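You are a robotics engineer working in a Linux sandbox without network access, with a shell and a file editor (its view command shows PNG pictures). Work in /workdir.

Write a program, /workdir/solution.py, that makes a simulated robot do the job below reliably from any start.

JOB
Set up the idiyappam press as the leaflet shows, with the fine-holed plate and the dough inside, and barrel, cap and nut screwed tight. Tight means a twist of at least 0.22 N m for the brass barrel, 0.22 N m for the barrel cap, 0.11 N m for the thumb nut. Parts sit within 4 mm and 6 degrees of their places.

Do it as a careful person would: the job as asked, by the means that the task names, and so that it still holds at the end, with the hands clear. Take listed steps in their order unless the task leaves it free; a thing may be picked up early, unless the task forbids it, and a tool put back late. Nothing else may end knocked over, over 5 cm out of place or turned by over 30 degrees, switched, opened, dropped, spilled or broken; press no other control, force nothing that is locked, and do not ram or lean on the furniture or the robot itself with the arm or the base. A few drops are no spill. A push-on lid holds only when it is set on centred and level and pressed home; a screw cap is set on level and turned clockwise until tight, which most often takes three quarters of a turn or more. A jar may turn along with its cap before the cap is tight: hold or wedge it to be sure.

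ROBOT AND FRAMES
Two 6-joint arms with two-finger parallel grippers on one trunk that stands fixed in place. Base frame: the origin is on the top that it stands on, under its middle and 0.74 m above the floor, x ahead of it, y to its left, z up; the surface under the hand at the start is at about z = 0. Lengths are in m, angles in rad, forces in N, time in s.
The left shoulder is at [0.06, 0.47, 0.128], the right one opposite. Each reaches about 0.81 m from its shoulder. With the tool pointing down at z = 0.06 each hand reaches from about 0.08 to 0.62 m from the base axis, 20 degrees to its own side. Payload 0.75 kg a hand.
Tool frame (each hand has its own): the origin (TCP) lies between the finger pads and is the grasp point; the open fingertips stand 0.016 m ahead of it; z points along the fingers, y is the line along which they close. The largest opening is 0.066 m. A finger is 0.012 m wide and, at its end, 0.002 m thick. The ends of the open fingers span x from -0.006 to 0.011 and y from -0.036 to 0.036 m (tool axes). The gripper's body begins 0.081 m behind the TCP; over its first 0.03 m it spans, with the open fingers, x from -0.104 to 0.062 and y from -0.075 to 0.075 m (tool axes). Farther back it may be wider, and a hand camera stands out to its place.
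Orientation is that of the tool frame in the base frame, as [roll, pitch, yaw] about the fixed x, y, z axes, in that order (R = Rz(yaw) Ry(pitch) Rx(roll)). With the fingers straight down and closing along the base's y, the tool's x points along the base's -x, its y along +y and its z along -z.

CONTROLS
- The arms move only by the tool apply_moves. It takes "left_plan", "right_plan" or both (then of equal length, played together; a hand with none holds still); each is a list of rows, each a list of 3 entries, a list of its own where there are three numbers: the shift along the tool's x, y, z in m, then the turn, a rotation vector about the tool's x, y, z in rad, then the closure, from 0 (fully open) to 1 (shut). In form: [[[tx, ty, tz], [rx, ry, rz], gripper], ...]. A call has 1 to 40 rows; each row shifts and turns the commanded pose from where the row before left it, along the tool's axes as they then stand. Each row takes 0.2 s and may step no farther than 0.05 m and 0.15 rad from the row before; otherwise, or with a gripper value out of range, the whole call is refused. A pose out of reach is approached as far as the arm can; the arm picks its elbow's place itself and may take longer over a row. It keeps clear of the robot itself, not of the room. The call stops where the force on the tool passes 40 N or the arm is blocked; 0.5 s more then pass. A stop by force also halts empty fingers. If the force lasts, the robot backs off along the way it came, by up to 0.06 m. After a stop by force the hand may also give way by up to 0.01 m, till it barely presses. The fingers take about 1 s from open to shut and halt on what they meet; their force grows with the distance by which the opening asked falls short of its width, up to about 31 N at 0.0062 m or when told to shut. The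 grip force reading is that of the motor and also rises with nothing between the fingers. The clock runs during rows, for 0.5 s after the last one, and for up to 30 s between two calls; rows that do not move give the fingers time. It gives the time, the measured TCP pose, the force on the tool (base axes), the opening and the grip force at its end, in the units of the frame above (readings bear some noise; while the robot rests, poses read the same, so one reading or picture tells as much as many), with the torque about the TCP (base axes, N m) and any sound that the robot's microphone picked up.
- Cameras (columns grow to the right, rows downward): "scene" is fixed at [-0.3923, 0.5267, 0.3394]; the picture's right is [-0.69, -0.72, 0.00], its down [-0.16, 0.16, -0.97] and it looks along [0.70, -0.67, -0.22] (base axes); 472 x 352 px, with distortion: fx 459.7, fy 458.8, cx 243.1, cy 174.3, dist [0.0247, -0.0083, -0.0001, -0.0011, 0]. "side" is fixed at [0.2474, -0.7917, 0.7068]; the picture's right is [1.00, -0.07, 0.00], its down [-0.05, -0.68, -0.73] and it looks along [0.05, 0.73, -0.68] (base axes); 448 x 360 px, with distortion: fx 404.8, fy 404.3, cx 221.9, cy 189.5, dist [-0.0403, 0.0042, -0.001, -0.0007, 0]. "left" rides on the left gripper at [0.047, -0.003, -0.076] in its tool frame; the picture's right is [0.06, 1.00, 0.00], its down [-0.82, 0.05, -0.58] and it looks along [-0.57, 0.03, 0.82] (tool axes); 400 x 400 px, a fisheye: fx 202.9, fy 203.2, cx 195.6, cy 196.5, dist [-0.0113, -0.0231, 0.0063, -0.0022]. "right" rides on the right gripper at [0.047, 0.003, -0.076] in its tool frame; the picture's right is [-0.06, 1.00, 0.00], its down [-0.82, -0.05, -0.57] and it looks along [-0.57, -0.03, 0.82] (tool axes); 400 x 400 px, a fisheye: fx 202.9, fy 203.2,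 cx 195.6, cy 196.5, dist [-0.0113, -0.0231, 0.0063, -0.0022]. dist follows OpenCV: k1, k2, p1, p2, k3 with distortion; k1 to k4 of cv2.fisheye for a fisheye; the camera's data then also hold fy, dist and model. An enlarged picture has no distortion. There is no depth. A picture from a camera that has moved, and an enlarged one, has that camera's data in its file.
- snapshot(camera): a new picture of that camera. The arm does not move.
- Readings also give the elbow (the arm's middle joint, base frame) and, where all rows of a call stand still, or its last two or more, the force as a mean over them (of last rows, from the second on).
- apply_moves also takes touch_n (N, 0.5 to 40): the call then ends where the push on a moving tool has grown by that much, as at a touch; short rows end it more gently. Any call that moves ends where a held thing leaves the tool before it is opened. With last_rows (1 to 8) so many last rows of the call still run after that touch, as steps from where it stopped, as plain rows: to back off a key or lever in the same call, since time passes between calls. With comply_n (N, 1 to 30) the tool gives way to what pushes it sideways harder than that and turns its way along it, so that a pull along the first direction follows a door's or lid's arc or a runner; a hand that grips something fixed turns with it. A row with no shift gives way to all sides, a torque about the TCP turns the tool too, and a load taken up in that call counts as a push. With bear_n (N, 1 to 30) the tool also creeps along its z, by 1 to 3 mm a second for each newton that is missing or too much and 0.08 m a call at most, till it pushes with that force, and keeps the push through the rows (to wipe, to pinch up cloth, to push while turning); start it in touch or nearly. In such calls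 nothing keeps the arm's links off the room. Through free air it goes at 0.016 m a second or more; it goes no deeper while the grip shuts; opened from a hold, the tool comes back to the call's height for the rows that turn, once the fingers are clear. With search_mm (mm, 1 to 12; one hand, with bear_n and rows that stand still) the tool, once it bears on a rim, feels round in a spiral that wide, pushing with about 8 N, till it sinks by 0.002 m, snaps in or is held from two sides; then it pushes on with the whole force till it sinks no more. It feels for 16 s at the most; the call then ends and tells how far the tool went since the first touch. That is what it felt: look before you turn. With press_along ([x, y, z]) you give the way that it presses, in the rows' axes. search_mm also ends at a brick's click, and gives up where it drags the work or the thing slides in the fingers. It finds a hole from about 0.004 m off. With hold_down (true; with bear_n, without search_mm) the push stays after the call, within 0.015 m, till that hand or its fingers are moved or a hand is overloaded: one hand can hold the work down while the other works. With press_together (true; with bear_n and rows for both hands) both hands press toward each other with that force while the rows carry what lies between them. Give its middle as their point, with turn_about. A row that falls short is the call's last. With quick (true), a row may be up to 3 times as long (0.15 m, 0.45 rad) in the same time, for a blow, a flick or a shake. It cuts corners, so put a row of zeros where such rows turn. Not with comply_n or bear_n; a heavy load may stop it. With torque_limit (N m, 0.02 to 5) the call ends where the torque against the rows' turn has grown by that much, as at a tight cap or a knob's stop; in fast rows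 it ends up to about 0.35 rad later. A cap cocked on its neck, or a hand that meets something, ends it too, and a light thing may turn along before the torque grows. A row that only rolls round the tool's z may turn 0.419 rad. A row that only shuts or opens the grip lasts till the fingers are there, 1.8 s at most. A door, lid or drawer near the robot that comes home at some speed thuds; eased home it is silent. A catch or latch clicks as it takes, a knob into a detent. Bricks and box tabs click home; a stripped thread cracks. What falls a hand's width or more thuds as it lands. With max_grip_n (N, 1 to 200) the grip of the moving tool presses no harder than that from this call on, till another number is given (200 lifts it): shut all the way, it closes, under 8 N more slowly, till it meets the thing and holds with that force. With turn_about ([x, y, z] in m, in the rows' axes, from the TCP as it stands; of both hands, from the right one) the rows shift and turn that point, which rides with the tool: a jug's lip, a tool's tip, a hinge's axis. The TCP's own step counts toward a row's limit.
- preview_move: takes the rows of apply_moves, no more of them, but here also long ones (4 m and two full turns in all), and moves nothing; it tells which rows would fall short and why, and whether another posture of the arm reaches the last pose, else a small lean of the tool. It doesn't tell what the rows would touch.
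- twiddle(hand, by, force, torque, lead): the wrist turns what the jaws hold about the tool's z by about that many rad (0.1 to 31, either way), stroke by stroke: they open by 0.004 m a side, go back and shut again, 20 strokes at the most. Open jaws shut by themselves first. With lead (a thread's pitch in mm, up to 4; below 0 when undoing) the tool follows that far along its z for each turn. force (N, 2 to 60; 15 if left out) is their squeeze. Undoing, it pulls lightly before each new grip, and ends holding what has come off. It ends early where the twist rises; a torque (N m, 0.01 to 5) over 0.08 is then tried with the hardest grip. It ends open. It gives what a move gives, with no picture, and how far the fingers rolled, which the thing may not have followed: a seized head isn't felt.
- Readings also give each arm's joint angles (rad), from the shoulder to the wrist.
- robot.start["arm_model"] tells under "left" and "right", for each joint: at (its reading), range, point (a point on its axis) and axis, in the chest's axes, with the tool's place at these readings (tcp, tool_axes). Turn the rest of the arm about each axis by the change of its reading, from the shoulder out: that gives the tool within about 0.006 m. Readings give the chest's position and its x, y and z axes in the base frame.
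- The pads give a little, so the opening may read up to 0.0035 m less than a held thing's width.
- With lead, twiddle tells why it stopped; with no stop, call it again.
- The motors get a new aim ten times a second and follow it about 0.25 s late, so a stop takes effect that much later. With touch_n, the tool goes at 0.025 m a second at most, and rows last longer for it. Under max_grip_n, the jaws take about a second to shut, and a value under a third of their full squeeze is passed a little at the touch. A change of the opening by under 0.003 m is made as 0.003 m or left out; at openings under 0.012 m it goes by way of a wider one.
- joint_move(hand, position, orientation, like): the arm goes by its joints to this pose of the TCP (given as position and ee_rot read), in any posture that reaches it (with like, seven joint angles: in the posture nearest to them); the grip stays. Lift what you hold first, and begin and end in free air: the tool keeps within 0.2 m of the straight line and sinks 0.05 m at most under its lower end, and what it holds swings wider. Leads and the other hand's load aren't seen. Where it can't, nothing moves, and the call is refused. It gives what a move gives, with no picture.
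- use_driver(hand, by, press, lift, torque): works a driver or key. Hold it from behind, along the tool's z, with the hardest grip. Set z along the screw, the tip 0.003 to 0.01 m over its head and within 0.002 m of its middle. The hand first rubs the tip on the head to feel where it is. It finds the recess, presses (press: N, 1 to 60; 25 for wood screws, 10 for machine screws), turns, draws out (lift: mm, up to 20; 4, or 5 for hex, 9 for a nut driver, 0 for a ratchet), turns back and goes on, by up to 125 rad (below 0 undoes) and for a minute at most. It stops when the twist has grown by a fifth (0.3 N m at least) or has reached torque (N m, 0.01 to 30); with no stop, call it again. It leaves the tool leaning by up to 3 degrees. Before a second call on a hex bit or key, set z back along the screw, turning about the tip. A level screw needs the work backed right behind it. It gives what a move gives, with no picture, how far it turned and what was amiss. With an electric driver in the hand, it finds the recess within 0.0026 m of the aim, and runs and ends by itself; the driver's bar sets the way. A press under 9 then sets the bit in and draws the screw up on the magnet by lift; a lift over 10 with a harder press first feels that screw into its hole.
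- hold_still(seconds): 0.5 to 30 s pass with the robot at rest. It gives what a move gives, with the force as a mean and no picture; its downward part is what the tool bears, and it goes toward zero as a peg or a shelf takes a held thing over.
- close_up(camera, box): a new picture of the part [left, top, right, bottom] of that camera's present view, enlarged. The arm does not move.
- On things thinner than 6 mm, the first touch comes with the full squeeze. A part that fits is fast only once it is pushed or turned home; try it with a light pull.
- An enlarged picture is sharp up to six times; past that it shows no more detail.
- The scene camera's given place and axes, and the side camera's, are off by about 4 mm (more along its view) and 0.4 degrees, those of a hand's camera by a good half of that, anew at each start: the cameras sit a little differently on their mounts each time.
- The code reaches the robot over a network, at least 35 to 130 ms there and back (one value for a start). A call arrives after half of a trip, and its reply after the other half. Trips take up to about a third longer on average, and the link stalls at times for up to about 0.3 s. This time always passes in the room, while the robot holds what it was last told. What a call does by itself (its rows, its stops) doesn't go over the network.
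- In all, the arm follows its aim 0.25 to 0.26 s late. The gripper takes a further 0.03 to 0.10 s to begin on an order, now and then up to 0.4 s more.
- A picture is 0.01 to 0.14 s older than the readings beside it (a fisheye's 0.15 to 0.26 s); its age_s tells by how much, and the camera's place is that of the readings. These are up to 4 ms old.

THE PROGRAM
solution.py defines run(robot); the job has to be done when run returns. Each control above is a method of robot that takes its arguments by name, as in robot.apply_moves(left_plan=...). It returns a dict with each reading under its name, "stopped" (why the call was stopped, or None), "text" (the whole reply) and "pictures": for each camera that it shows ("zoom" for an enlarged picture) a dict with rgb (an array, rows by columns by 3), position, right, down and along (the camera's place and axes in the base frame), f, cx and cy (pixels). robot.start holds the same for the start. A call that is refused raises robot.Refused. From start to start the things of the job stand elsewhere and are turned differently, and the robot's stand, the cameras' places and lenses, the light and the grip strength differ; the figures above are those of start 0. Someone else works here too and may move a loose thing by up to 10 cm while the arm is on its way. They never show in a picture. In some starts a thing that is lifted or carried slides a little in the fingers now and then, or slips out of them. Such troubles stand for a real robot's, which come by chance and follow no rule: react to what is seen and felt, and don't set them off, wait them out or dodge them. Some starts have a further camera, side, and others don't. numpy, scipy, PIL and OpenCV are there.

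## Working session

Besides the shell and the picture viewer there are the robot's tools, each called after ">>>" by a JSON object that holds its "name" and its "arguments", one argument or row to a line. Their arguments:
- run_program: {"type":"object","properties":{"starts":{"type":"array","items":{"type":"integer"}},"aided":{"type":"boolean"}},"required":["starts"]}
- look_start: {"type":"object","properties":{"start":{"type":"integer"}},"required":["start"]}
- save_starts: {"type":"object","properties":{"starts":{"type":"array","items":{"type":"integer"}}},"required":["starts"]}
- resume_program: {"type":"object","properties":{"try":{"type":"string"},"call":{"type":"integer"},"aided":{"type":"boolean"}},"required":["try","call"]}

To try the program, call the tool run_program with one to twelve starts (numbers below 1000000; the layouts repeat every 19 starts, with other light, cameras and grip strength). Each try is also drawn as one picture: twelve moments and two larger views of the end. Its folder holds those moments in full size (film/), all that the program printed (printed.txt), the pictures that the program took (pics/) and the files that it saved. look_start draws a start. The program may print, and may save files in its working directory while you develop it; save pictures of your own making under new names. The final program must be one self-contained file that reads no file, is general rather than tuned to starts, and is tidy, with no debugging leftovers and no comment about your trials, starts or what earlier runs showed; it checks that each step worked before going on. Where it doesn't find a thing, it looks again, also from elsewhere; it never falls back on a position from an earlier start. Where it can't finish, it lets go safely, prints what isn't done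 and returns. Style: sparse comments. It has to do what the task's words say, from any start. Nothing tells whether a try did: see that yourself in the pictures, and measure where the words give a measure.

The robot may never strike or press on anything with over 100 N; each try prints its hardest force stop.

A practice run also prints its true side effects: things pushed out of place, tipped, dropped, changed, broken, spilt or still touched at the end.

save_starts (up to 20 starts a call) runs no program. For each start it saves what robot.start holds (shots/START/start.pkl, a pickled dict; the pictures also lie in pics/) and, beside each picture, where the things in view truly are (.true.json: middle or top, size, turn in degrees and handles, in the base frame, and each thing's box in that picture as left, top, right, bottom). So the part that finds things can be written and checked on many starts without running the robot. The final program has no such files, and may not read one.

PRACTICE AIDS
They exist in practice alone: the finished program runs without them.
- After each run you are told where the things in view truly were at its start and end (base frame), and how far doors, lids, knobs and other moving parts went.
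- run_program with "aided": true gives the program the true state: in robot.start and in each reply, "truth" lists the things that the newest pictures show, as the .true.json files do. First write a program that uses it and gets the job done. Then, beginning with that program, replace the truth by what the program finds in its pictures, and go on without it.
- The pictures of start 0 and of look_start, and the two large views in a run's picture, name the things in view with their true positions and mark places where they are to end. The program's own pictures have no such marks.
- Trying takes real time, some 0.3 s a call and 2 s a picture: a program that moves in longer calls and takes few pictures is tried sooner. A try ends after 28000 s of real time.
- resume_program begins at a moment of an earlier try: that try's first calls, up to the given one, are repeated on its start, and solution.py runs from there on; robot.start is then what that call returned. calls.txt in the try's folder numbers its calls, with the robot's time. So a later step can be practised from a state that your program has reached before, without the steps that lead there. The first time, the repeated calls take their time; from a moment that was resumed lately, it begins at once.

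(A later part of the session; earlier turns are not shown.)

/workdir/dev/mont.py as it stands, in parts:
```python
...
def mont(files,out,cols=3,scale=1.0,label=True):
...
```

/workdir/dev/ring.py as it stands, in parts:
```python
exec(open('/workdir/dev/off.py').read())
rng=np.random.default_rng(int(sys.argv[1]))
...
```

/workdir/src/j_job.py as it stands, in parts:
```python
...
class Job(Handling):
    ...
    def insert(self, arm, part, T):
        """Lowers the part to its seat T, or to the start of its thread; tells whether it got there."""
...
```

>>> {"name": "run_program", "arguments": {
  "starts": [1001,1002,1003,1004,1005,1006,1007,1008,1009,1010,1011,1012]
}}

```text
start 1001: the program ran to its end; ended at 922 s after 605 calls; force stops 0; side effects: none; picture: runs/106_start1001/film.png
truly, at the start (base frame, m): press stand middle [0.258, -0.046, 0.036], turned -74.0 degrees; fine-holed plate middle [0.429, 0.246, 0.026], turned -101.0 degrees; dough roll middle [0.242, 0.265, 0.027], turned -88.0 degrees; brass plunger middle [0.264, -0.483, 0.053], turned -143.0 degrees; cross handle middle [0.251, -0.258, 0.008], turned 27.0 degrees; brass barrel middle [0.317, 0.143, 0.029], turned 3.0 degrees; barrel cap middle [0.439, -0.116, 0.012], turned 104.0 degrees; thumb nut middle [0.321, -0.351, 0.01], turned 44.0 degrees; slotted plate middle [0.413, 0.167, 0.026], turned -71.0 degrees; plate rest middle [0.429, 0.246, 0.011], turned -101.0 degrees; steel saucer middle [0.242, 0.265, 0.006], turned -88.0 degrees; star plate middle [0.445, 0.324, 0.026], turned -101.0 degrees; leaflet middle [0.648, -0.165, 0.133], turned -91.0 degrees
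truly, at the end (base frame, m): press stand middle [0.258, -0.046, 0.036], turned -74.0 degrees; fine-holed plate middle [0.258, -0.046, 0.072], turned 46.0 degrees; dough roll middle [0.258, -0.044, 0.098], turned 111.0 degrees; brass plunger middle [0.257, -0.046, 0.173], turned 133.0 degrees; cross handle middle [0.257, -0.046, 0.207], turned 46.0 degrees; brass barrel middle [0.258, -0.046, 0.1], turned -120.0 degrees; barrel cap middle [0.258, -0.046, 0.14], turned -119.0 degrees; thumb nut middle [0.257, -0.046, 0.224], turned 45.0 degrees; star plate middle [0.445, 0.324, 0.026], turned -101.0 degrees; steel saucer middle [0.242, 0.265, 0.006], turned -88.0 degrees; plate rest middle [0.429, 0.246, 0.011], turned -101.0 degrees; slotted plate middle [0.413, 0.167, 0.026], turned -71.0 degrees; steel canister middle [0.69, 0.52, 0.068], turned -76.0 degrees
The press is set up.

start 1002: the program ran to its end; ended at 1572 s after 967 calls; force stops 0; side effects: none; picture: runs/106_start1002/film.png
truly, at the start (base frame, m): press stand middle [0.287, 0.013, 0.036], turned 94.0 degrees; fine-holed plate middle [0.464, 0.237, 0.026], turned -83.0 degrees; dough roll middle [0.272, 0.248, 0.027], turned -72.0 degrees; brass plunger middle [0.439, -0.252, 0.053], turned 102.0 degrees; cross handle middle [0.434, -0.355, 0.008], turned -155.0 degrees; brass barrel middle [0.405, 0.472, 0.029], turned 75.0 degrees; barrel cap middle [0.279, -0.21, 0.012], turned -177.0 degrees; thumb nut middle [0.251, -0.389, 0.01], turned -164.0 degrees; slotted plate middle [0.473, 0.157, 0.026], turned -53.0 degrees; steel saucer middle [0.272, 0.248, 0.006], turned -72.0 degrees; plate rest middle [0.464, 0.237, 0.011], turned -83.0 degrees; star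 plate middle [0.454, 0.316, 0.026], turned -83.0 degrees; leaflet middle [0.657, -0.039, 0.133], turned -91.0 degrees
truly, at the end (base frame, m): press stand middle [0.283, 0.047, 0.036], turned 89.0 degrees; fine-holed plate middle [0.283, 0.047, 0.072], turned -150.0 degrees; dough roll middle [0.283, 0.046, 0.098], turned -1.0 degrees; brass plunger middle [0.283, 0.048, 0.173], turned -90.0 degrees; cross handle middle [0.283, 0.047, 0.207], turned -91.0 degrees; brass barrel middle [0.283, 0.047, 0.1], turned -119.0 degrees; barrel cap middle [0.283, 0.047, 0.14], turned -29.0 degrees; thumb nut middle [0.283, 0.048, 0.224], turned 55.0 degrees; star plate middle [0.454, 0.316, 0.026], turned -83.0 degrees; steel saucer middle [0.272, 0.248, 0.006], turned -72.0 degrees; plate rest middle [0.464, 0.237, 0.011], turned -83.0 degrees; steel canister middle [0.69, 0.62, 0.068], turned -76.0 degrees; slotted plate middle [0.473, 0.157, 0.026], turned -53.0 degrees
Trouble: the left arm fell short (stopped in row 5 (left hand): the held thing left the tool; the commanded pose is now the measured one).
Trouble: the plunger has slipped out of the fingers.
Trouble: the left arm fell short (stopped in row 4 (left hand): the held thing left the tool; the commanded pose is now the measured one).
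Trouble: the right arm fell short (stopped in row 5 (right hand): the held thing left the tool; the commanded pose is now the measured one).
The press is set up.

start 1003: the program ran to its end; ended at 1276 s after 801 calls; force stops 0; side effects: none; picture: runs/106_start1003/film.png
truly, at the start (base frame, m): press stand middle [0.186, -0.031, 0.036], turned 105.0 degrees; fine-holed plate middle [0.292, 0.232, 0.026], turned -105.0 degrees; dough roll middle [0.102, 0.309, 0.027], turned -110.0 degrees; brass plunger middle [0.185, -0.215, 0.053], turned 26.0 degrees; cross handle middle [0.258, -0.302, 0.008], turned 99.0 degrees; brass barrel middle [0.125, 0.122, 0.029], turned -6.0 degrees; barrel cap middle [0.08, -0.259, 0.012], turned -73.0 degrees; thumb nut middle [-0.006, -0.356, 0.01], turned 56.0 degrees; slotted plate middle [0.272, 0.154, 0.026], turned -75.0 degrees; leaflet middle [0.494, -0.085, 0.133], turned -92.0 degrees; plate rest middle [0.292, 0.232, 0.011], turned -105.0 degrees; star plate middle [0.313, 0.309, 0.026], turned -105.0 degrees; steel saucer middle [0.102, 0.309, 0.006], turned -110.0 degrees
truly, at the end (base frame, m): press stand middle [0.186, -0.031, 0.036], turned 104.0 degrees; fine-holed plate middle [0.186, -0.03, 0.072], turned -61.0 degrees; dough roll middle [0.187, -0.032, 0.098], turned -48.0 degrees; brass plunger middle [0.186, -0.03, 0.173], turned -166.0 degrees; cross handle middle [0.186, -0.03, 0.207], turned -75.0 degrees; brass barrel middle [0.186, -0.031, 0.1], turned -135.0 degrees; barrel cap middle [0.186, -0.031, 0.14], turned -11.0 degrees; thumb nut middle [0.186, -0.03, 0.224], turned 38.0 degrees; star plate middle [0.313, 0.309, 0.026], turned -105.0 degrees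; plate rest middle [0.292, 0.232, 0.011], turned -105.0 degrees; steel saucer middle [0.102, 0.309, 0.006], turned -110.0 degrees; slotted plate middle [0.272, 0.154, 0.026], turned -75.0 degrees
Trouble: the nut is not where it was.
The press is set up.

start 1004: the program ran to its end; ended at 1209 s after 708 calls; force stops 0; side effects: none; picture: runs/106_start1004/film.png
truly, at the start (base frame, m): press stand middle [0.326, -0.054, 0.036], turned 3.0 degrees; fine-holed plate middle [0.446, 0.207, 0.026], turned -81.0 degrees; dough roll middle [0.247, 0.287, 0.027], turned -100.0 degrees; brass plunger middle [0.392, -0.31, 0.053], turned 36.0 degrees; cross handle middle [0.118, -0.108, 0.008], turned -78.0 degrees; brass barrel middle [0.25, 0.134, 0.029], turned 34.0 degrees; barrel cap middle [0.252, -0.395, 0.012], turned 25.0 degrees; thumb nut middle [0.403, -0.182, 0.01], turned -147.0 degrees; slotted plate middle [0.459, 0.128, 0.026], turned -51.0 degrees; plate rest middle [0.446, 0.207, 0.011], turned -81.0 degrees; star plate middle [0.434, 0.286, 0.026], turned -81.0 degrees; leaflet middle [0.612, -0.13, 0.133], turned -90.0 degrees; steel saucer middle [0.247, 0.287, 0.006], turned -100.0 degrees
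truly, at the end (base frame, m): press stand middle [0.317, -0.07, 0.036], turned 3.0 degrees; fine-holed plate middle [0.318, -0.07, 0.072], turned -44.0 degrees; dough roll middle [0.318, -0.071, 0.098], turned -41.0 degrees; brass plunger middle [0.316, -0.071, 0.173], turned 152.0 degrees; cross handle middle [0.316, -0.07, 0.207], turned 63.0 degrees; brass barrel middle [0.317, -0.07, 0.1], turned -51.0 degrees; barrel cap middle [0.317, -0.07, 0.14], turned 69.0 degrees; thumb nut middle [0.316, -0.071, 0.224], turned -4.0 degrees; steel saucer middle [0.256, 0.289, 0.006], turned -104.0 degrees; star plate middle [0.434, 0.286, 0.026], turned -81.0 degrees; plate rest middle [0.446, 0.207, 0.011], turned -81.0 degrees; steel canister middle [0.69, 0.52, 0.068], turned -76.0 degrees
Trouble: the left arm fell short (stopped in row 16 (left hand): the held thing left the tool; the commanded pose is now the measured one).
The press is set up.

start 1005: the program ran to its end; ended at 1121 s after 679 calls; force stops 0; side effects: none; picture: runs/106_start1005/film.png
truly, at the start (base frame, m): press stand middle [0.332, 0.069, 0.036], turned -104.0 degrees; fine-holed plate middle [0.428, 0.301, 0.026], turned -103.0 degrees; dough roll middle [0.215, 0.354, 0.027], turned -69.0 degrees; brass plunger middle [0.371, -0.292, 0.053], turned 175.0 degrees; cross handle middle [0.411, -0.172, 0.008], turned 51.0 degrees; brass barrel middle [0.166, 0.192, 0.029], turned -47.0 degrees; barrel cap middle [0.362, -0.386, 0.012], turned -137.0 degrees; thumb nut middle [0.184, -0.182, 0.01], turned 48.0 degrees; slotted plate middle [0.41, 0.223, 0.026], turned -73.0 degrees; plate rest middle [0.428, 0.301, 0.011], turned -103.0 degrees; steel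 saucer middle [0.215, 0.354, 0.006], turned -69.0 degrees; star plate middle [0.446, 0.379, 0.026], turned -103.0 degrees; leaflet middle [0.647, -0.049, 0.133], turned -88.0 degrees
truly, at the end (base frame, m): press stand middle [0.332, 0.069, 0.036], turned -103.0 degrees; fine-holed plate middle [0.332, 0.068, 0.072], turned -30.0 degrees; dough roll middle [0.333, 0.068, 0.098], turned 163.0 degrees; brass plunger middle [0.331, 0.068, 0.173], turned 48.0 degrees; cross handle middle [0.331, 0.069, 0.207], turned 136.0 degrees; brass barrel middle [0.332, 0.069, 0.1], turned -135.0 degrees; barrel cap middle [0.332, 0.069, 0.14], turned 76.0 degrees; thumb nut middle [0.331, 0.068, 0.224], turned 107.0 degrees; star plate middle [0.446, 0.379, 0.026], turned -103.0 degrees; steel saucer middle [0.215, 0.354, 0.006], turned -69.0 degrees; plate rest middle [0.428, 0.301, 0.011], turned -103.0 degrees; slotted plate middle [0.41, 0.223, 0.026], turned -73.0 degrees; steel canister middle [0.69, 0.62, 0.068], turned -76.0 degrees
The press is set up.

start 1006: the program ran to its end; ended at 1099 s after 728 calls; force stops 0; side effects: none; picture: runs/106_start1006/film.png
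truly, at the start (base frame, m): press stand middle [0.39, -0.024, 0.036], turned -55.0 degrees; fine-holed plate middle [0.434, 0.298, 0.026], turned -89.0 degrees; dough roll middle [0.276, 0.32, 0.027], turned -111.0 degrees; brass plunger middle [0.158, -0.037, 0.053], turned 67.0 degrees; cross handle middle [0.395, -0.316, 0.008], turned 89.0 degrees; brass barrel middle [0.261, 0.197, 0.029], turned -164.0 degrees; barrel cap middle [0.192, -0.242, 0.012], turned 115.0 degrees; thumb nut middle [0.467, -0.172, 0.01], turned -89.0 degrees; slotted plate middle [0.435, 0.218, 0.026], turned -59.0 degrees; plate rest middle [0.434, 0.298, 0.011], turned -89.0 degrees; leaflet middle [0.641, -0.019, 0.133], turned -86.0 degrees; steel saucer middle [0.276, 0.32, 0.006], turned -111.0 degrees; star plate middle [0.432, 0.378, 0.026], turned -89.0 degrees
truly, at the end (base frame, m): press stand middle [0.358, -0.095, 0.036], turned -51.0 degrees; fine-holed plate middle [0.358, -0.095, 0.072], turned 180.0 degrees; dough roll middle [0.359, -0.095, 0.098], turned 113.0 degrees; brass plunger middle [0.357, -0.095, 0.173], turned 67.0 degrees; cross handle middle [0.357, -0.094, 0.207], turned 70.0 degrees; brass barrel middle [0.358, -0.095, 0.1], turned 99.0 degrees; barrel cap middle [0.358, -0.095, 0.14], turned -155.0 degrees; thumb nut middle [0.357, -0.095, 0.224], turned -106.0 degrees; star plate middle [0.432, 0.378, 0.026], turned -89.0 degrees; steel saucer middle [0.276, 0.32, 0.006], turned -111.0 degrees; plate rest middle [0.434, 0.298, 0.011], turned -89.0 degrees; slotted plate middle [0.435, 0.218, 0.026], turned -59.0 degrees; steel canister middle [0.69, 0.62, 0.068], turned -76.0 degrees
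The press is set up.

start 1007: the program ran to its end; ended at 1079 s after 678 calls; force stops 0; side effects: none; picture: runs/106_start1007/film.png
truly, at the start (base frame, m): press stand middle [0.288, -0.08, 0.036], turned -119.0 degrees; fine-holed plate middle [0.416, 0.177, 0.026], turned -92.0 degrees; dough roll middle [0.211, 0.283, 0.027], turned -58.0 degrees; brass plunger middle [0.253, -0.29, 0.053], turned 158.0 degrees; cross handle middle [0.437, -0.178, 0.008], turned -89.0 degrees; brass barrel middle [0.24, 0.124, 0.029], turned 37.0 degrees; barrel cap middle [0.287, -0.397, 0.012], turned 59.0 degrees; thumb nut middle [0.536, -0.312, 0.01], turned -102.0 degrees; slotted plate middle [0.413, 0.097, 0.026], turned -62.0 degrees; plate rest middle [0.416, 0.177, 0.011], turned -92.0 degrees; star plate middle [0.418, 0.257, 0.026], turned -92.0 degrees; steel saucer middle [0.211, 0.283, 0.006], turned -58.0 degrees; leaflet middle [0.645, -0.022, 0.133], turned -84.0 degrees
truly, at the end (base frame, m): press stand middle [0.287, -0.08, 0.036], turned -119.0 degrees; fine-holed plate middle [0.287, -0.08, 0.072], turned -94.0 degrees; dough roll middle [0.288, -0.082, 0.099], turned -14.0 degrees; brass plunger middle [0.288, -0.08, 0.173], turned -178.0 degrees; cross handle middle [0.288, -0.08, 0.207], turned 2.0 degrees; brass barrel middle [0.287, -0.08, 0.1], turned -107.0 degrees; barrel cap middle [0.287, -0.08, 0.14], turned 129.0 degrees; thumb nut middle [0.288, -0.08, 0.224], turned -42.0 degrees; steel saucer middle [0.211, 0.283, 0.006], turned -58.0 degrees; star plate middle [0.418, 0.257, 0.026], turned -92.0 degrees; plate rest middle [0.416, 0.177, 0.011], turned -92.0 degrees; steel canister middle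 [0.69, 0.52, 0.068], turned -76.0 degrees
Trouble: the right arm fell short (stopped in row 6 (right hand): the held thing left the tool; the commanded pose is now the measured one).
The press is set up.

start 1008: the program ran to its end; ended at 1122 s after 734 calls; force stops 0; side effects: none; picture: runs/106_start1008/film.png
truly, at the start (base frame, m): press stand middle [0.233, 0.105, 0.036], turned -73.0 degrees; fine-holed plate middle [0.404, 0.346, 0.026], turned -96.0 degrees; dough roll middle [0.285, 0.378, 0.027], turned -96.0 degrees; brass plunger middle [0.461, 0.099, 0.053], turned -152.0 degrees; cross handle middle [0.54, -0.328, 0.008], turned 70.0 degrees; brass barrel middle [0.515, 0.313, 0.029], turned 51.0 degrees; barrel cap middle [0.238, -0.411, 0.012], turned -152.0 degrees; thumb nut middle [0.289, -0.076, 0.01], turned 165.0 degrees; slotted plate middle [0.397, 0.266, 0.026], turned -66.0 degrees; leaflet middle [0.625, -0.017, 0.133], turned -95.0 degrees; plate rest middle [0.404, 0.346, 0.011], turned -96.0 degrees; steel saucer middle [0.285, 0.378, 0.006], turned -96.0 degrees; star plate middle [0.412, 0.425, 0.026], turned -96.0 degrees
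truly, at the end (base frame, m): press stand middle [0.233, 0.106, 0.036], turned -73.0 degrees; fine-holed plate middle [0.233, 0.106, 0.072], turned -105.0 degrees; dough roll middle [0.231, 0.106, 0.098], turned -145.0 degrees; brass plunger middle [0.233, 0.106, 0.173], turned -131.0 degrees; cross handle middle [0.233, 0.106, 0.207], turned -132.0 degrees; brass barrel middle [0.233, 0.106, 0.1], turned -134.0 degrees; barrel cap middle [0.233, 0.106, 0.14], turned 87.0 degrees; thumb nut middle [0.233, 0.106, 0.224], turned -139.0 degrees; star plate middle [0.412, 0.425, 0.026], turned -96.0 degrees; steel saucer middle [0.285, 0.378, 0.006], turned -96.0 degrees; plate rest middle [0.404, 0.346, 0.011], turned -96.0 degrees; slotted plate middle [0.397, 0.266, 0.026], turned -66.0 degrees
Trouble: the cap is not where it was.
The press is set up.

start 1009: the program ran to its end; ended at 971 s after 613 calls; force stops 0; side effects: none; picture: runs/106_start1009/film.png
truly, at the start (base frame, m): press stand middle [0.267, -0.09, 0.036], turned -107.0 degrees; fine-holed plate middle [0.407, 0.162, 0.026], turned -88.0 degrees; dough roll middle [0.198, 0.242, 0.027], turned -80.0 degrees; brass plunger middle [0.287, -0.439, 0.053], turned -50.0 degrees; cross handle middle [0.397, -0.256, 0.008], turned 31.0 degrees; brass barrel middle [0.212, 0.076, 0.029], turned -26.0 degrees; barrel cap middle [0.275, -0.251, 0.012], turned 115.0 degrees; thumb nut middle [0.464, -0.418, 0.01], turned 174.0 degrees; slotted plate middle [0.41, 0.082, 0.026], turned -58.0 degrees; plate rest middle [0.407, 0.162, 0.011], turned -88.0 degrees; star plate middle [0.405, 0.242, 0.026], turned -88.0 degrees; steel saucer middle [0.198, 0.242, 0.006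], turned -80.0 degrees; leaflet middle [0.607, -0.139, 0.133], turned -91.0 degrees
truly, at the end (base frame, m): press stand middle [0.266, -0.09, 0.036], turned -108.0 degrees; fine-holed plate middle [0.266, -0.089, 0.072], turned -92.0 degrees; dough roll middle [0.266, -0.09, 0.098], turned 27.0 degrees; brass plunger middle [0.266, -0.09, 0.173], turned 163.0 degrees; cross handle middle [0.265, -0.09, 0.207], turned -108.0 degrees; brass barrel middle [0.266, -0.09, 0.1], turned 133.0 degrees; barrel cap middle [0.266, -0.09, 0.14], turned -101.0 degrees; thumb nut middle [0.266, -0.09, 0.224], turned 19.0 degrees; star plate middle [0.405, 0.242, 0.026], turned -88.0 degrees; steel saucer middle [0.198, 0.242, 0.006], turned -80.0 degrees; steel canister middle [0.64, 0.47, 0.068], turned -76.0 degrees; plate rest middle [0.407, 0.162, 0.011], turned -88.0 degrees
The press is set up.

start 1010: the program ran to its end; ended at 1140 s after 724 calls; force stops 0; side effects: none; picture: runs/106_start1010/film.png
truly, at the start (base frame, m): press stand middle [0.181, 0.004, 0.036], turned 160.0 degrees; fine-holed plate middle [0.307, 0.287, 0.026], turned -88.0 degrees; dough roll middle [0.16, 0.316, 0.027], turned -105.0 degrees; brass plunger middle [0.048, -0.143, 0.053], turned 7.0 degrees; cross handle middle [0.183, -0.249, 0.008], turned 179.0 degrees; brass barrel middle [0.361, 0.04, 0.029], turned -73.0 degrees; barrel cap middle [0.454, -0.296, 0.012], turned 75.0 degrees; thumb nut middle [0.129, -0.158, 0.01], turned -92.0 degrees; slotted plate middle [0.31, 0.207, 0.026], turned -58.0 degrees; leaflet middle [0.563, 0.057, 0.133], turned -90.0 degrees; plate rest middle [0.307, 0.287, 0.011], turned -88.0 degrees; steel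 saucer middle [0.16, 0.316, 0.006], turned -105.0 degrees; star plate middle [0.305, 0.367, 0.026], turned -88.0 degrees
truly, at the end (base frame, m): press stand middle [0.191, 0.015, 0.036], turned 158.0 degrees; fine-holed plate middle [0.191, 0.015, 0.072], turned -14.0 degrees; dough roll middle [0.193, 0.016, 0.098], turned -42.0 degrees; brass plunger middle [0.191, 0.015, 0.173], turned 159.0 degrees; cross handle middle [0.191, 0.015, 0.207], turned 159.0 degrees; brass barrel middle [0.191, 0.015, 0.1], turned 132.0 degrees; barrel cap middle [0.191, 0.015, 0.14], turned 45.0 degrees; thumb nut middle [0.191, 0.015, 0.224], turned 69.0 degrees; star plate middle [0.305, 0.367, 0.026], turned -88.0 degrees; plate rest middle [0.307, 0.287, 0.011], turned -88.0 degrees; steel saucer middle [0.16, 0.316, 0.006], turned -105.0 degrees; steel canister middle [0.59, 0.62, 0.068], turned -76.0 degrees; slotted plate middle [0.31, 0.207, 0.026], turned -58.0 degrees
The press is set up.

start 1011: the program ran to its end; ended at 1442 s after 898 calls; force stops 0; side effects: none; picture: runs/106_start1011/film.png
truly, at the start (base frame, m): press stand middle [0.234, 0.031, 0.036], turned 131.0 degrees; fine-holed plate middle [0.366, 0.3, 0.026], turned -93.0 degrees; dough roll middle [0.246, 0.365, 0.027], turned -91.0 degrees; brass plunger middle [0.121, -0.147, 0.053], turned 55.0 degrees; cross handle middle [0.186, -0.241, 0.008], turned -150.0 degrees; brass barrel middle [0.073, 0.209, 0.04], turned -71.0 degrees; barrel cap middle [0.366, -0.195, 0.012], turned 124.0 degrees; thumb nut middle [0.085, -0.069, 0.01], turned 110.0 degrees; slotted plate middle [0.361, 0.22, 0.026], turned -63.0 degrees; leaflet middle [0.546, -0.04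, 0.133], turned -94.0 degrees; plate rest middle [0.366, 0.3, 0.011], turned -93.0 degrees; star plate middle [0.37, 0.38, 0.026], turned -93.0 degrees; steel saucer middle [0.246, 0.365, 0.006], turned -91.0 degrees
truly, at the end (base frame, m): press stand middle [0.235, 0.032, 0.036], turned 132.0 degrees; fine-holed plate middle [0.235, 0.032, 0.072], turned -30.0 degrees; dough roll middle [0.236, 0.031, 0.098], turned -31.0 degrees; brass plunger middle [0.234, 0.032, 0.173], turned 164.0 degrees; cross handle middle [0.234, 0.032, 0.207], turned 74.0 degrees; brass barrel middle [0.235, 0.032, 0.1], turned 156.0 degrees; barrel cap middle [0.235, 0.032, 0.14], turned -55.0 degrees; thumb nut middle [0.234, 0.032, 0.224], turned -174.0 degrees; star plate middle [0.37, 0.38, 0.026], turned -93.0 degrees; steel saucer middle [0.246, 0.365, 0.006], turned -91.0 degrees; plate rest middle [0.366, 0.3, 0.011], turned -93.0 degrees; steel canister middle [0.59, 0.62, 0.068], turned -76.0 degrees; slotted plate middle [0.361, 0.22, 0.026], turned -63.0 degrees
Trouble: the left arm fell short (stopped in row 6 (left hand): the held thing left the tool; the commanded pose is now the measured one).
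Trouble: the left arm fell short (stopped in row 5 (left hand): the held thing left the tool; the commanded pose is now the measured one).
Trouble: the left arm fell short (stopped in row 5 (left hand): the held thing left the tool; the commanded pose is now the measured one).
Trouble: the right arm fell short (stopped in row 5 (right hand): the held thing left the tool; the commanded pose is now the measured one).
The press is set up.

start 1012: the program ran to its end; ended at 1250 s after 768 calls; force stops 0; side effects: none; picture: runs/106_start1012/film.png
truly, at the start (base frame, m): press stand middle [0.188, 0.008, 0.036], turned 114.0 degrees; fine-holed plate middle [0.35, 0.253, 0.026], turned -92.0 degrees; dough roll middle [0.074, 0.281, 0.027], turned -120.0 degrees; brass plunger middle [0.206, -0.243, 0.053], turned -116.0 degrees; cross handle middle [0.338, -0.206, 0.008], turned 82.0 degrees; brass barrel middle [0.228, 0.213, 0.029], turned 169.0 degrees; barrel cap middle [0.123, -0.201, 0.012], turned -44.0 degrees; thumb nut middle [0.355, -0.056, 0.01], turned 155.0 degrees; slotted plate middle [0.347, 0.173, 0.026], turned -62.0 degrees; leaflet middle [0.523, -0.031, 0.133], turned -96.0 degrees; plate rest middle [0.35, 0.253, 0.011], turned -92.0 degrees; star plate middle [0.353, 0.333, 0.026], turned -92.0 degrees; steel saucer middle [0.074, 0.281, 0.006], turned -120.0 degrees
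truly, at the end (base frame, m): press stand middle [0.206, 0.024, 0.036], turned 115.0 degrees; fine-holed plate middle [0.206, 0.024, 0.072], turned 0.0 degrees; dough roll middle [0.204, 0.024, 0.098], turned -88.0 degrees; brass plunger middle [0.206, 0.023, 0.173], turned -125.0 degrees; cross handle middle [0.206, 0.023, 0.207], turned 56.0 degrees; brass barrel middle [0.206, 0.024, 0.1], turned -143.0 degrees; barrel cap middle [0.206, 0.024, 0.14], turned 134.0 degrees; thumb nut middle [0.206, 0.023, 0.224], turned 112.0 degrees; star plate middle [0.353, 0.333, 0.026], turned -92.0 degrees; plate rest middle [0.35, 0.253, 0.011], turned -92.0 degrees; steel canister middle [0.59, 0.62, 0.068], turned -76.0 degrees; steel saucer middle [0.074, 0.281, 0.006], turned -120.0 degrees; slotted plate middle [0.347, 0.173, 0.026], turned -62.0 degrees
Trouble: the dough does not sit at its place.
Trouble: the dough is not where it was.
The press is set up.
```

```bash
cd /workdir && cat dev/mont.py | head -30; ls runs/106_start1012/pics | grep -c png; ls runs/106_start1012/pics | grep png | sort -n | awk '{printf "%s ", $0}' | cut -c1-2600
```

```text
import sys,cv2,numpy as np
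def mont(files,out,cols=3,scale=1.0,label=True):
    ims=[]
    for f in files:
        im=cv2.imread(f) if isinstance(f,str) else f
        im=cv2.resize(im,None,fx=scale,fy=scale,interpolation=cv2.INTER_CUBIC if scale>1 else cv2.INTER_AREA)
        if label and isinstance(f,str): cv2.putText(im,f.split('/')[-1][:-4],(2,12),0,0.45,(0,255,0),1)
        ims.append(im)
    h=max(i.shape[0] for i in ims); w=max(i.shape[1] for i in ims)
    rows=(len(ims)+cols-1)//cols
    M=np.zeros((rows*h,cols*w,3),np.uint8)
    for k,i in enumerate(ims): M[k//cols*h:k//cols*h+i.shape[0],k%cols*w:k%cols*w+i.shape[1]]=i
    cv2.imwrite(out,M)
if __name__=='__main__':
    mont(sys.argv[4:],sys.argv[1],int(sys.argv[2]),float(sys.argv[3]))
215
000_left.png 000_right.png 000_scene.png 000_side.png 008_zoom.png 009_left.png 012_left.png 015_left.png 017_left.png 021_zoom.png 022_right.png 024_right.png 027_right.png 029_right.png 032_zoom.png 034_zoom.png 037_zoom.png 039_zoom.png 042_zoom.png 044_zoom.png 047_zoom.png 049_zoom.png 054_zoom.png 056_zoom.png 059_zoom.png 061_zoom.png 064_zoom.png 066_zoom.png 069_zoom.png 071_zoom.png 074_zoom.png 076_zoom.png 080_zoom.png 082_zoom.png 084_zoom.png 100_zoom.png 104_zoom.png 106_zoom.png 108_zoom.png 111_zoom.png 114_zoom.png 115_zoom.png 117_zoom.png 133_zoom.png 134_zoom.png 137_zoom.png 140_zoom.png 142_zoom.png 145_zoom.png 147_zoom.png 152_zoom.png 155_zoom.png 157_zoom.png 160_zoom.png 164_zoom.png 167_zoom.png 168_zoom.png 170_zoom.png 183_zoom.png 184_zoom.png 187_zoom.png 190_zoom.png 192_zoom.png 197_zoom.png 208_zoom.png 219_zoom.png 229_zoom.png 240_zoom.png 252_zoom.png 253_zoom.png 256_zoom.png 259_zoom.png 261_zoom.png 264_zoom.png 266_zoom.png 267_zoom.png 268_zoom.png 270_zoom.png 289_zoom.png 290_zoom.png 291_zoom.png 293_zoom.png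 297_left.png 299_left.png 301_left.png 303_left.png 308_right.png 310_right.png 312_right.png 314_right.png 318_zoom.png 321_zoom.png 325_left.png 327_left.png 330_left.png 332_left.png 335_right.png 337_right.png 339_right.png 341_right.png 345_zoom.png 346_zoom.png 347_zoom.png 348_zoom.png 352_zoom.png 354_zoom.png 356_zoom.png 359_zoom.png 362_zoom.png 363_zoom.png 364_zoom.png 366_zoom.png 382_zoom.png 383_zoom.png 384_zoom.png 389_zoom.png 391_zoom.png 393_zoom.png 397_zoom.png 399_zoom.png 403_zoom.png 408_zoom.png 410_zoom.png 412_zoom.png 416_zoom.png 418_zoom.png 419_zoom.png 420_zoom.png 422_zoom.png 456_zoom.png 457_zoom.png 458_zoom.png 460_zoom.png 470_zoom.png 481_zoom.png 494_zoom.png 507_zoom.png 519_zoom.png 520_zoom.png 521_zoom.png 526_zoom.png 528_zoom.png 530_zoom.png 533_zoom.png 535_zoom.png 540_zoom.png 544_zoom.png 546_zoom.png 548_zoom.png 554_zoom.png 556_zoom.png 557_zoom.png 558_zoom.png 560_zoom.png 577_zoom.png 578_zoom.png 579_zoom.png 583_zoom.png 585_zoom.png 587_zoom.png 590_zoom.png 593_zoom.png 594_zoom.png 595_zoom.png 597_zoom.png 604_zoom.png 608_zoom.png 609_zoom.png 612_zoom.png 613_zoom.png 614_zoom.png 618_zoom.png 620_zoom.png 622_zoom.png 628_zoom.png 631_zoom.png 633_zoom.png 637_zoom.png 648_zoom.png 656_zoom.png 668_zoom.png 677_zoom.png 690_zoom.png 700_zoom.png 708_zoom.png 721_zoom.png 738_zoom.png 739_zoom.png 740_zoom.png 742_zoom.png 750_zoom.png 751_zoom.png 752_zoom.png 755_zoom.png 757_zoom.png 760_zoom.png 766_zoom.png 775_zoom.png 787_zoom.png
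```

View /workdir/runs/106_start1012/film.png

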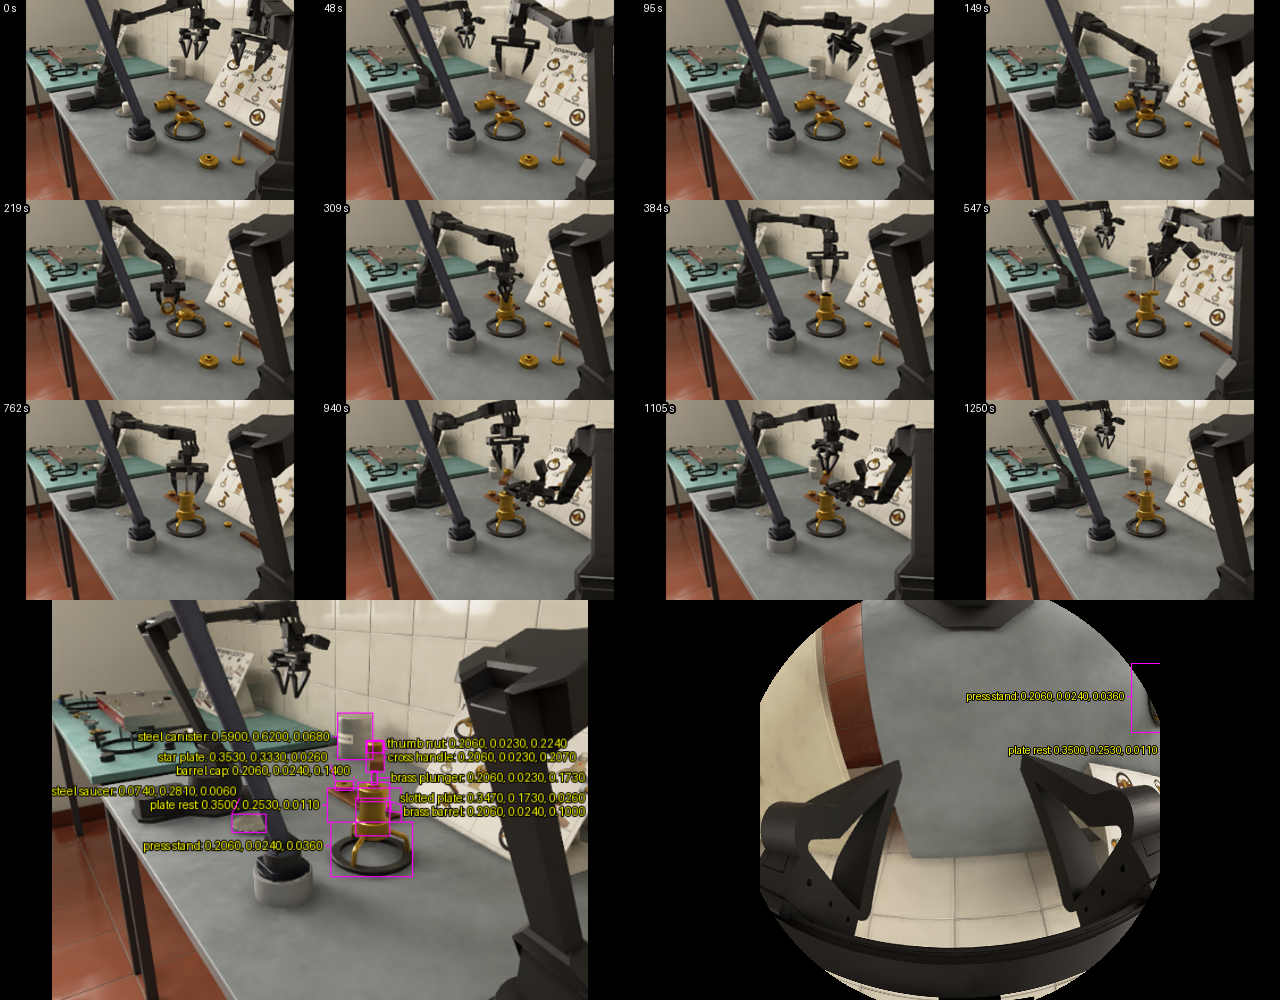

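```bash
cd /workdir/runs/106_start1012/pics && python3 - <<'EOF'
import sys,cv2; sys.path.insert(0,'/workdir/dev')
from mont import mont
ims=[]
for n in (266,268,270,289,290,291,293,318,321,345,346,347,348,352,354):
    im=cv2.imread(f'{n:03d}_zoom.png'); s=240/max(im.shape[:2]); im=cv2.resize(im,None,fx=s,fy=s,interpolation=cv2.INTER_AREA); cv2.putText(im,str(n),(2,14),0,0.5,(0,255,0),1); ims.append(im)
mont(ims,'/tmp/m1012.png',5)
EOF
```

```text
(no output)
```

View /tmp/m1012.png

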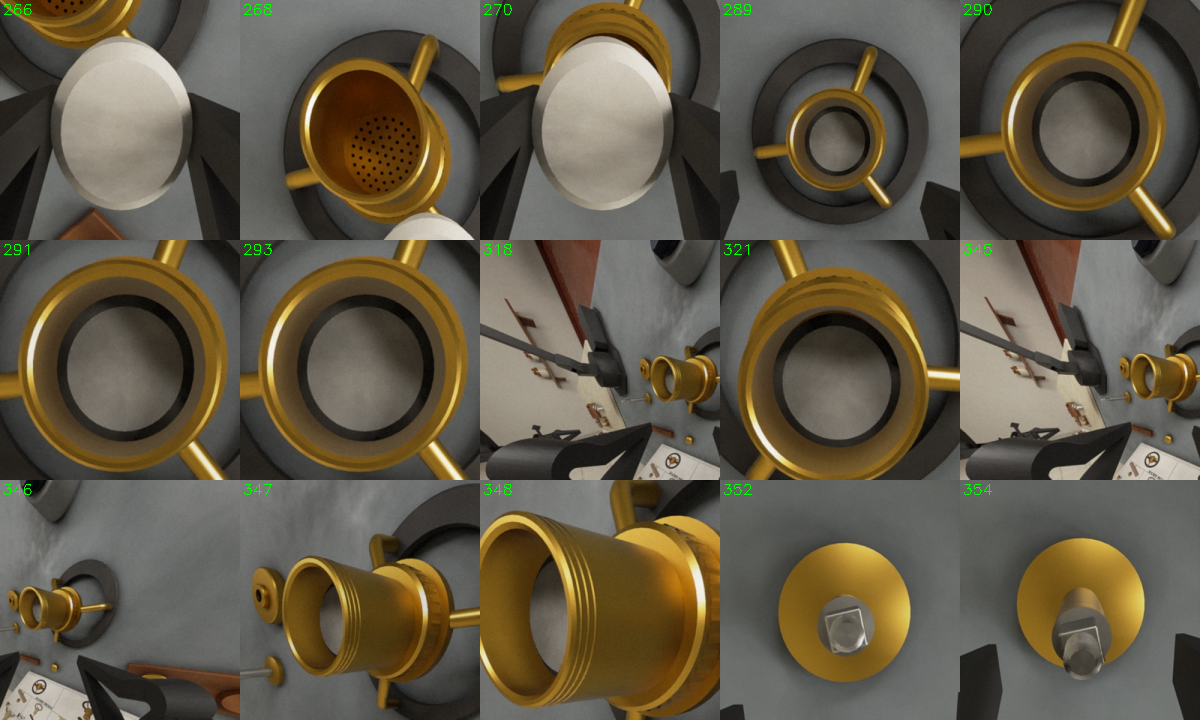

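```bash
cd /workdir && cat src/d_view.py && cat runs/106_start1012/pics/291_zoom.json && sed -n 92,114p src/c_things.py && grep -n "def look_at_press" -A22 src/j_job.py
```

```text
# ---------------------------------------------------------------- pictures

# Convex pieces of the finger on the +y side, y counted from its pad.
FINGER = [np.array(piece) * MM for piece in (
    [(8.5, 0, 16), (-1.3, 0, 16), (8.5, 2, 16), (-1.3, 2, 16), (19.5, 6, -37), (19.5, 25, -37), (-27, 7, -55)],
    [(22, 7, -40), (26, 7, -50), (26, 32, -50), (24, 32, -60), (24, 7, -60), (20, 32, -37), (-27, 7, -55),
     (-13, 6, -71), (10, 32, -71)])]
FINGERTIP = np.array([(-10.6, 2.46, -10), (-1.29, -0.15, 15.62), (8.52, -0.06, 15.87), (8.37, 1.53, 16.29),
                      (13.7, 12.9, -10)])
FINE = (3, 2, 1.4, 1, 0.8)
WIDE = (12, 8, 5, *FINE)


def finger_pieces(width):
    return [(piece + [0, width / 2, 0]) * [1, side, 1] for piece in FINGER for side in (-1, 1)]


def paint(picture, pieces, value):
    """Fills the convex hull of each set of pixels."""
    for uv in pieces:
        cv2.fillConvexPoly(picture, cv2.convexHull(np.clip(uv * 8, -3e5, 3e5).astype(np.int32)), value, shift=3)
    return picture


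def without_cast(rgb):
    """The picture with its greyish parts made grey."""
    greyish = rgb[(rgb.max(2) > 0.2) & (rgb.min(2) > 0.7 * rgb.max(2))]
    if greyish.size < 0.1 * rgb.size:
        return rgb
    grey = np.median(greyish, 0)
    return rgb * grey.mean() / grey


class View:
    """A hand camera's picture, with the arm's joint angles and opening at that time."""

    def __init__(self, picture, arm):
        self.rgb, self.arm, self.q, self.width = picture["rgb"], arm, arm.q, arm.width
        self.size = np.array(self.rgb.shape[1::-1])
        self.focal = np.array([picture["f"], picture.get("fy", picture["f"])])
        self.middle = np.array([picture["cx"], picture["cy"]])
        self.fisheye = np.array(picture["dist"]) if picture.get("model") == "fisheye" else None
        rgb = picture["rgb"].astype(np.float32) / 255
        self.lab = cv2.GaussianBlur(cv2.cvtColor(rgb, cv2.COLOR_RGB2Lab), (0, 0), 0.7)
        self.gx, self.gy = cv2.Scharr(self.lab, -1, 1, 0) / 32, cv2.Scharr(self.lab, -1, 0, 1) / 32
        self.place()
        hue, saturation, value = cv2.split(cv2.cvtColor(without_cast(rgb), cv2.COLOR_RGB2HSV))
        brass = (saturation > 0.42) & (value > 0.1) & (hue > 30) & (hue < 65)
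        wood = (saturation > 0.28) & (value > 0.12) & (hue > 5) & (hue <= 30)
        light = self.lab[..., 0]
        table = np.percentile(light[self.free], 40) if self.free.any() else 0
        nearby = cv2.medianBlur(light.astype(np.uint8), min(int(self.focal[0] / 4) * 2 + 1, 255))
        self.colours = {"brass": brass, "wood": wood, "warm": brass | wood,
                        "pale": (light > table + 14) & (saturation < 0.3),
                        "steel": (light > np.maximum(nearby + 4, table + 9)) & (saturation < 0.3),
                        "white": (light > np.maximum(nearby + 17, table + 24)) & (saturation < 0.3)}

    def place(self):
        """Sets the camera's pose and the mask of usable pixels from the arm's present calibration."""
        self.tool = self.arm.tool_at(self.q)
        self.T = self.tool @ self.arm.mount
        self.eye = self.T[:3, 3]
        fingers = [self.project(apply(self.tool, corners)) for corners in finger_pieces(self.width)]
        free = paint(np.ones(self.rgb.shape[:2], np.uint8), fingers, 0)
        free = cv2.erode(free, np.ones((3, 3), np.uint8), iterations=int(2 + self.focal[0] / 100))
        self.free = free > 0
        if self.fisheye is not None:
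            rows, columns = np.indices(free.shape)
            self.free &= (np.hypot(columns - self.middle[0], rows - self.middle[1]) < 205) & (rows < 340)

    def project(self, P):
        P = (P - self.eye) @ self.T[:3, :3]
        if self.fisheye is None:
            return P[:, :2] / np.maximum(P[:, 2:], MM) * self.focal + self.middle
        r = np.hypot(P[:, 0], P[:, 1]) + 1e-12
        angle = np.minimum(np.arctan2(r, P[:, 2]), 1.5)
        bent = angle * np.polyval(np.r_[self.fisheye[::-1], 1], angle ** 2)
        return P[:, :2] * (bent / r)[:, None] * self.focal + self.middle

    def rays(self, uv):
        xy = (uv - self.middle) / self.focal
        if self.fisheye is not None:
            xy = cv2.fisheye.undistortPoints(xy[None], np.eye(3), self.fisheye)[0]
        return unit(np.c_[xy, np.ones(len(xy))]) @ self.T[:3, :3].T

    def at_height(self, uv, z):
        rays = self.rays(np.reshape(uv, (-1, 2)))
        return self.eye + rays * (z - self.eye[2]) / np.minimum(rays[:, 2:], -1e-3)

    def sample(self, mask, uv):
        inside = ((uv > 3) & (uv < self.size - 4)).all(1)
        u, v = np.where(inside[:, None], uv, 0).round().astype(int).T
        return inside * mask[v, u]

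    def edges_near(self, P, tangents, reach):
        """For each point, the offsets and strengths of the picture's edges that run along its tangent."""
        uv = self.project(P)
        along = unit(self.project(P + tangents * 1e-4) - uv)
        across = along[:, ::-1] * [1, -1]
        d = np.arange(-reach, reach + 0.1, 0.5)
        gx = gy = 0
        for k in (-1.2, 0, 1.2):
            where = (uv[:, None] + d[:, None] * across[:, None] + k * along[:, None]).astype(np.float32)
            gx = gx + cv2.remap(self.gx, where, None, cv2.INTER_CUBIC) / 3
            gy = gy + cv2.remap(self.gy, where, None, cv2.INTER_CUBIC) / 3
        slope, stray = (norm(gx * e[:, 0, None, None] + gy * e[:, 1, None, None], axis=2) for e in (across, along))
        a, b, c = slope[:, :-2], slope[:, 1:-1], slope[:, 2:]
        peak = np.where((b > a) & (b >= c) & (b > 2 * stray[:, 1:-1]), b, 0)
        offset = d[1:-1] + 0.25 * (a - c) / np.minimum(a - 2 * b + c, -1e-6)
        best = np.argsort(-peak, 1)[:, :4]
        peak = np.take_along_axis(peak, best, 1)
        return uv, across, np.take_along_axis(offset, best, 1), peak ** 2 / (peak ** 2 + 4)

    def visible_edges(self, shape, T, hiders):
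        step = 5 * norm(apply(T, shape.middle) - self.eye) / self.focal[0]
        X, tangents, normals, weights = shape.edges(apply(inverse(T), self.eye), step)
        P = apply(T, X + 0.15 * MM * normals)
        seen = self.sample(self.free, self.project(P))
        for other, S in [(shape, T), *hiders]:
            seen[seen] = other.hit(S, P[seen], self.eye - P[seen]) > 1
        return X[seen], tangents[seen], weights[seen]


class Fit:
    """Moves a shape till its edges lie on those in the views.

    spread is how far it may stray from the guess, in shifts and turns along the given axes.
    """

    def __init__(self, views, shape, guess, spread, hiders=(), blurs=FINE, axes=np.eye(3)):
        self.T, self.quality = guess, 0.0
        root = np.kron(np.eye(2), axes) / spread
        for blur in blurs:
            found = [edges for edges in (self.edges(view, shape, hiders, blur) for view in views) if edges]
            if not found:
                self.quality = 0.0
                return
            J, weights, offsets, strengths = (np.concatenate(column) for column in zip(*found))
            step, back = np.zeros(6), gap(guess, self.T)
            prior = root @ root.T * max(weights.sum() / 10, 1)  # the edge points' errors go together
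            for _ in range(8):
                vote = strengths * np.exp(-0.5 * ((offsets - (J @ step)[:, None]) / blur) ** 2)
                total = vote.sum(1)
                trust = weights * total / (total + 0.15)
                weighted = J * trust[:, None] / blur ** 2
                self.information = J.T @ weighted
                wanted = (vote * offsets).sum(1) / (total + 1e-9)
                step = np.linalg.solve(self.information + prior, weighted.T @ wanted + prior @ back)
            self.T, self.quality = nudge(self.T, step), trust.sum() / weights.sum()

    def edges(self, view, shape, hiders, blur):
        """How the shape's visible edge points move across the picture with its pose, and the edges near them."""
        X, tangents, weights = view.visible_edges(shape, self.T, hiders)
        if len(X) < 6:
            return None
        P = apply(self.T, X)
        uv, across, offsets, strengths = view.edges_near(P, tangents @ self.T[:3, :3].T, int(2.5 * blur + 2))
        G = np.stack([((view.project(P + e * 1e-5) - uv) * across).sum(1) / 1e-5 for e in np.eye(3)], 1)
        return np.c_[G, np.cross(P - self.T[:3, 3], G)], weights, offsets, strengths


def best_fit(views, shape, guess, spread, hiders=(), axes=np.eye(3), good=0.7):
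    """Fits from the guess and from poses round it, till one fit is good."""
    steps = np.kron(np.eye(2), axes) * spread
    loosest = [steps[:, i] for i in np.argsort(-norm(steps, axis=0) * ([1] * 3 + [shape.radius] * 2 + [0]))[:3]]
    tries = [(0, FINE), (0, WIDE[2:]), (0, WIDE)] + [(k * d, WIDE[1:]) for d in loosest for k in (-0.6, 0.6)]
    best = None
    for step, blurs in tries:
        fit = Fit(views, shape, nudge(guess, step + np.zeros(6)), spread, hiders, blurs, axes)
        if best is None or fit.quality > best.quality:
            best = fit
        if best.quality > good:
            break
    return best
{"position": [0.2016, 0.0201, 0.293], "right": [-0.7535, 0.6567, -0.032], "down": [0.592, 0.6988, 0.4016], "along": [0.286, 0.2836, -0.9153], "f": 1083.0, "cx": 188.3, "cy": 552.5, "age_s": 0.22}        self.leg = Part("stand's leg", "brass", LEGS[:2], seat=0, width=10, height=0, tips=0)
        self.plate = Part("fine-holed plate", "brass", [PLATE], seat=68, width=46, height=6, tips=3.5, slant=15,
                          rim=72, leans=(90,))
        self.barrel = Part("barrel", "brass", [BARREL], seat=60, width=49, height=65, tips=55, slant=75, reach=0.62,
                           thread=(8, 3.2, 0.22), leans=(96.9, 180))
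        self.dough = Part("dough", "white", [DOUGH], seat=76, width=38.7, height=36, tips=30, slant=30, squeeze=3,
                          give=12, rim=140, leans=(90,))
        self.plunger = Part("plunger", "brass", [DISC], STEM, seat=121, width=12, height=66, tips=58, slant=30,
                            period=np.pi / 2, leans=(100.5,))
        self.cap = Part("cap", "brass", [CAP], seat=128, width=57, height=11.5, tips=7, away=96,
                        thread=(8, 3.2, 0.22), leans=(90, 180))
        self.handle = Part("handle", "wood", [HANDLE], seat=199, width=24, height=9, tips=4, away=35, period=np.pi)
        self.nut = Part("nut", "brass", [NUT], seat=215, width=28.4, height=8, tips=4, slant=30, away=22,
                        sway=0.025, thread=(5.5, 1, 0.11), leans=(90, 180))
        self.handle.rests.append(self.handle.resting(rot_x(np.pi / 2)))
        self.handle_on_edge = Part("handle", "wood", [(HANDLE, self.handle.rests[1])], seat=0, width=16, height=20,
                                   tips=16.5, period=np.pi)
        self.handle_on_edge.rests, self.handle_on_edge.opening = [self.handle_on_edge.resting(rot_x(0.82))], 0.03
        self.barrel.tilts = TILTS[abs(TILTS + 5 * DEG) < 136 * DEG]  # the fingers have to pass its collar
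        self.plate.least_score = 0.68  # from above it is much like the plunger's disc
        self.dough.least_score, self.dough.least_fit = 0.4, 0.6  # its outline is much like the barrel's bore
        self.nut.least_fit = 0.46  # its side mirrors what is round it
        self.parts = [self.plate, self.barrel, self.dough, self.plunger, self.cap, self.handle, self.nut]
304:    def look_at_press(self, arm, host=None):
305-        """Corrects the poses of the press and of the part on it that is to take the next one."""
306-        stand = self.kit.stand
307-        firm = [part for part in self.tight if part is not self.kit.nut]
308-        press = self.kit.press(firm)
309-        press.T = pose(stand.T[:3, 3] * [1, 1, 0], rot_z(heading(stand.T[:, 0])))
310-        self.move_press(press.T)
311-        if not self.look_at(arm, press, UPRIGHT, [stand, *firm]):
312-            raise Trouble("the stand is not where it was")
313-        self.move_press(press.T)
314-        if host in self.fitted:
315-            host.T = stand.T @ pose(host.seat * UP, rot_z(heading(host.T[:3, 0] @ stand.T[:3, :3])))
316-            self.look_at(arm, host, AT_SEAT)
317-
318-    def hover(self, arm, part):
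319-        """The best turn of the part on its seat, and a tool pose beside the press from which to see both."""
320-        room, seat, options = self.room(arm), self.seat(part), []
321-        turns, sides = (around(2), (-2, 2)) if part is self.kit.handle else (around(24), (-1, 1))
322-        mouth = 0.025 * circle(1, 0.3) + np.r_[seat[:2, 3], self.top()]
323-        for (rank, (ahead, beside, back)), side in itertools.product(enumerate(LOOKS), sides):
324-            ways = []
325-            for turn in turns:
326-                tool = arm.holding(seat @ spin(turn))
```

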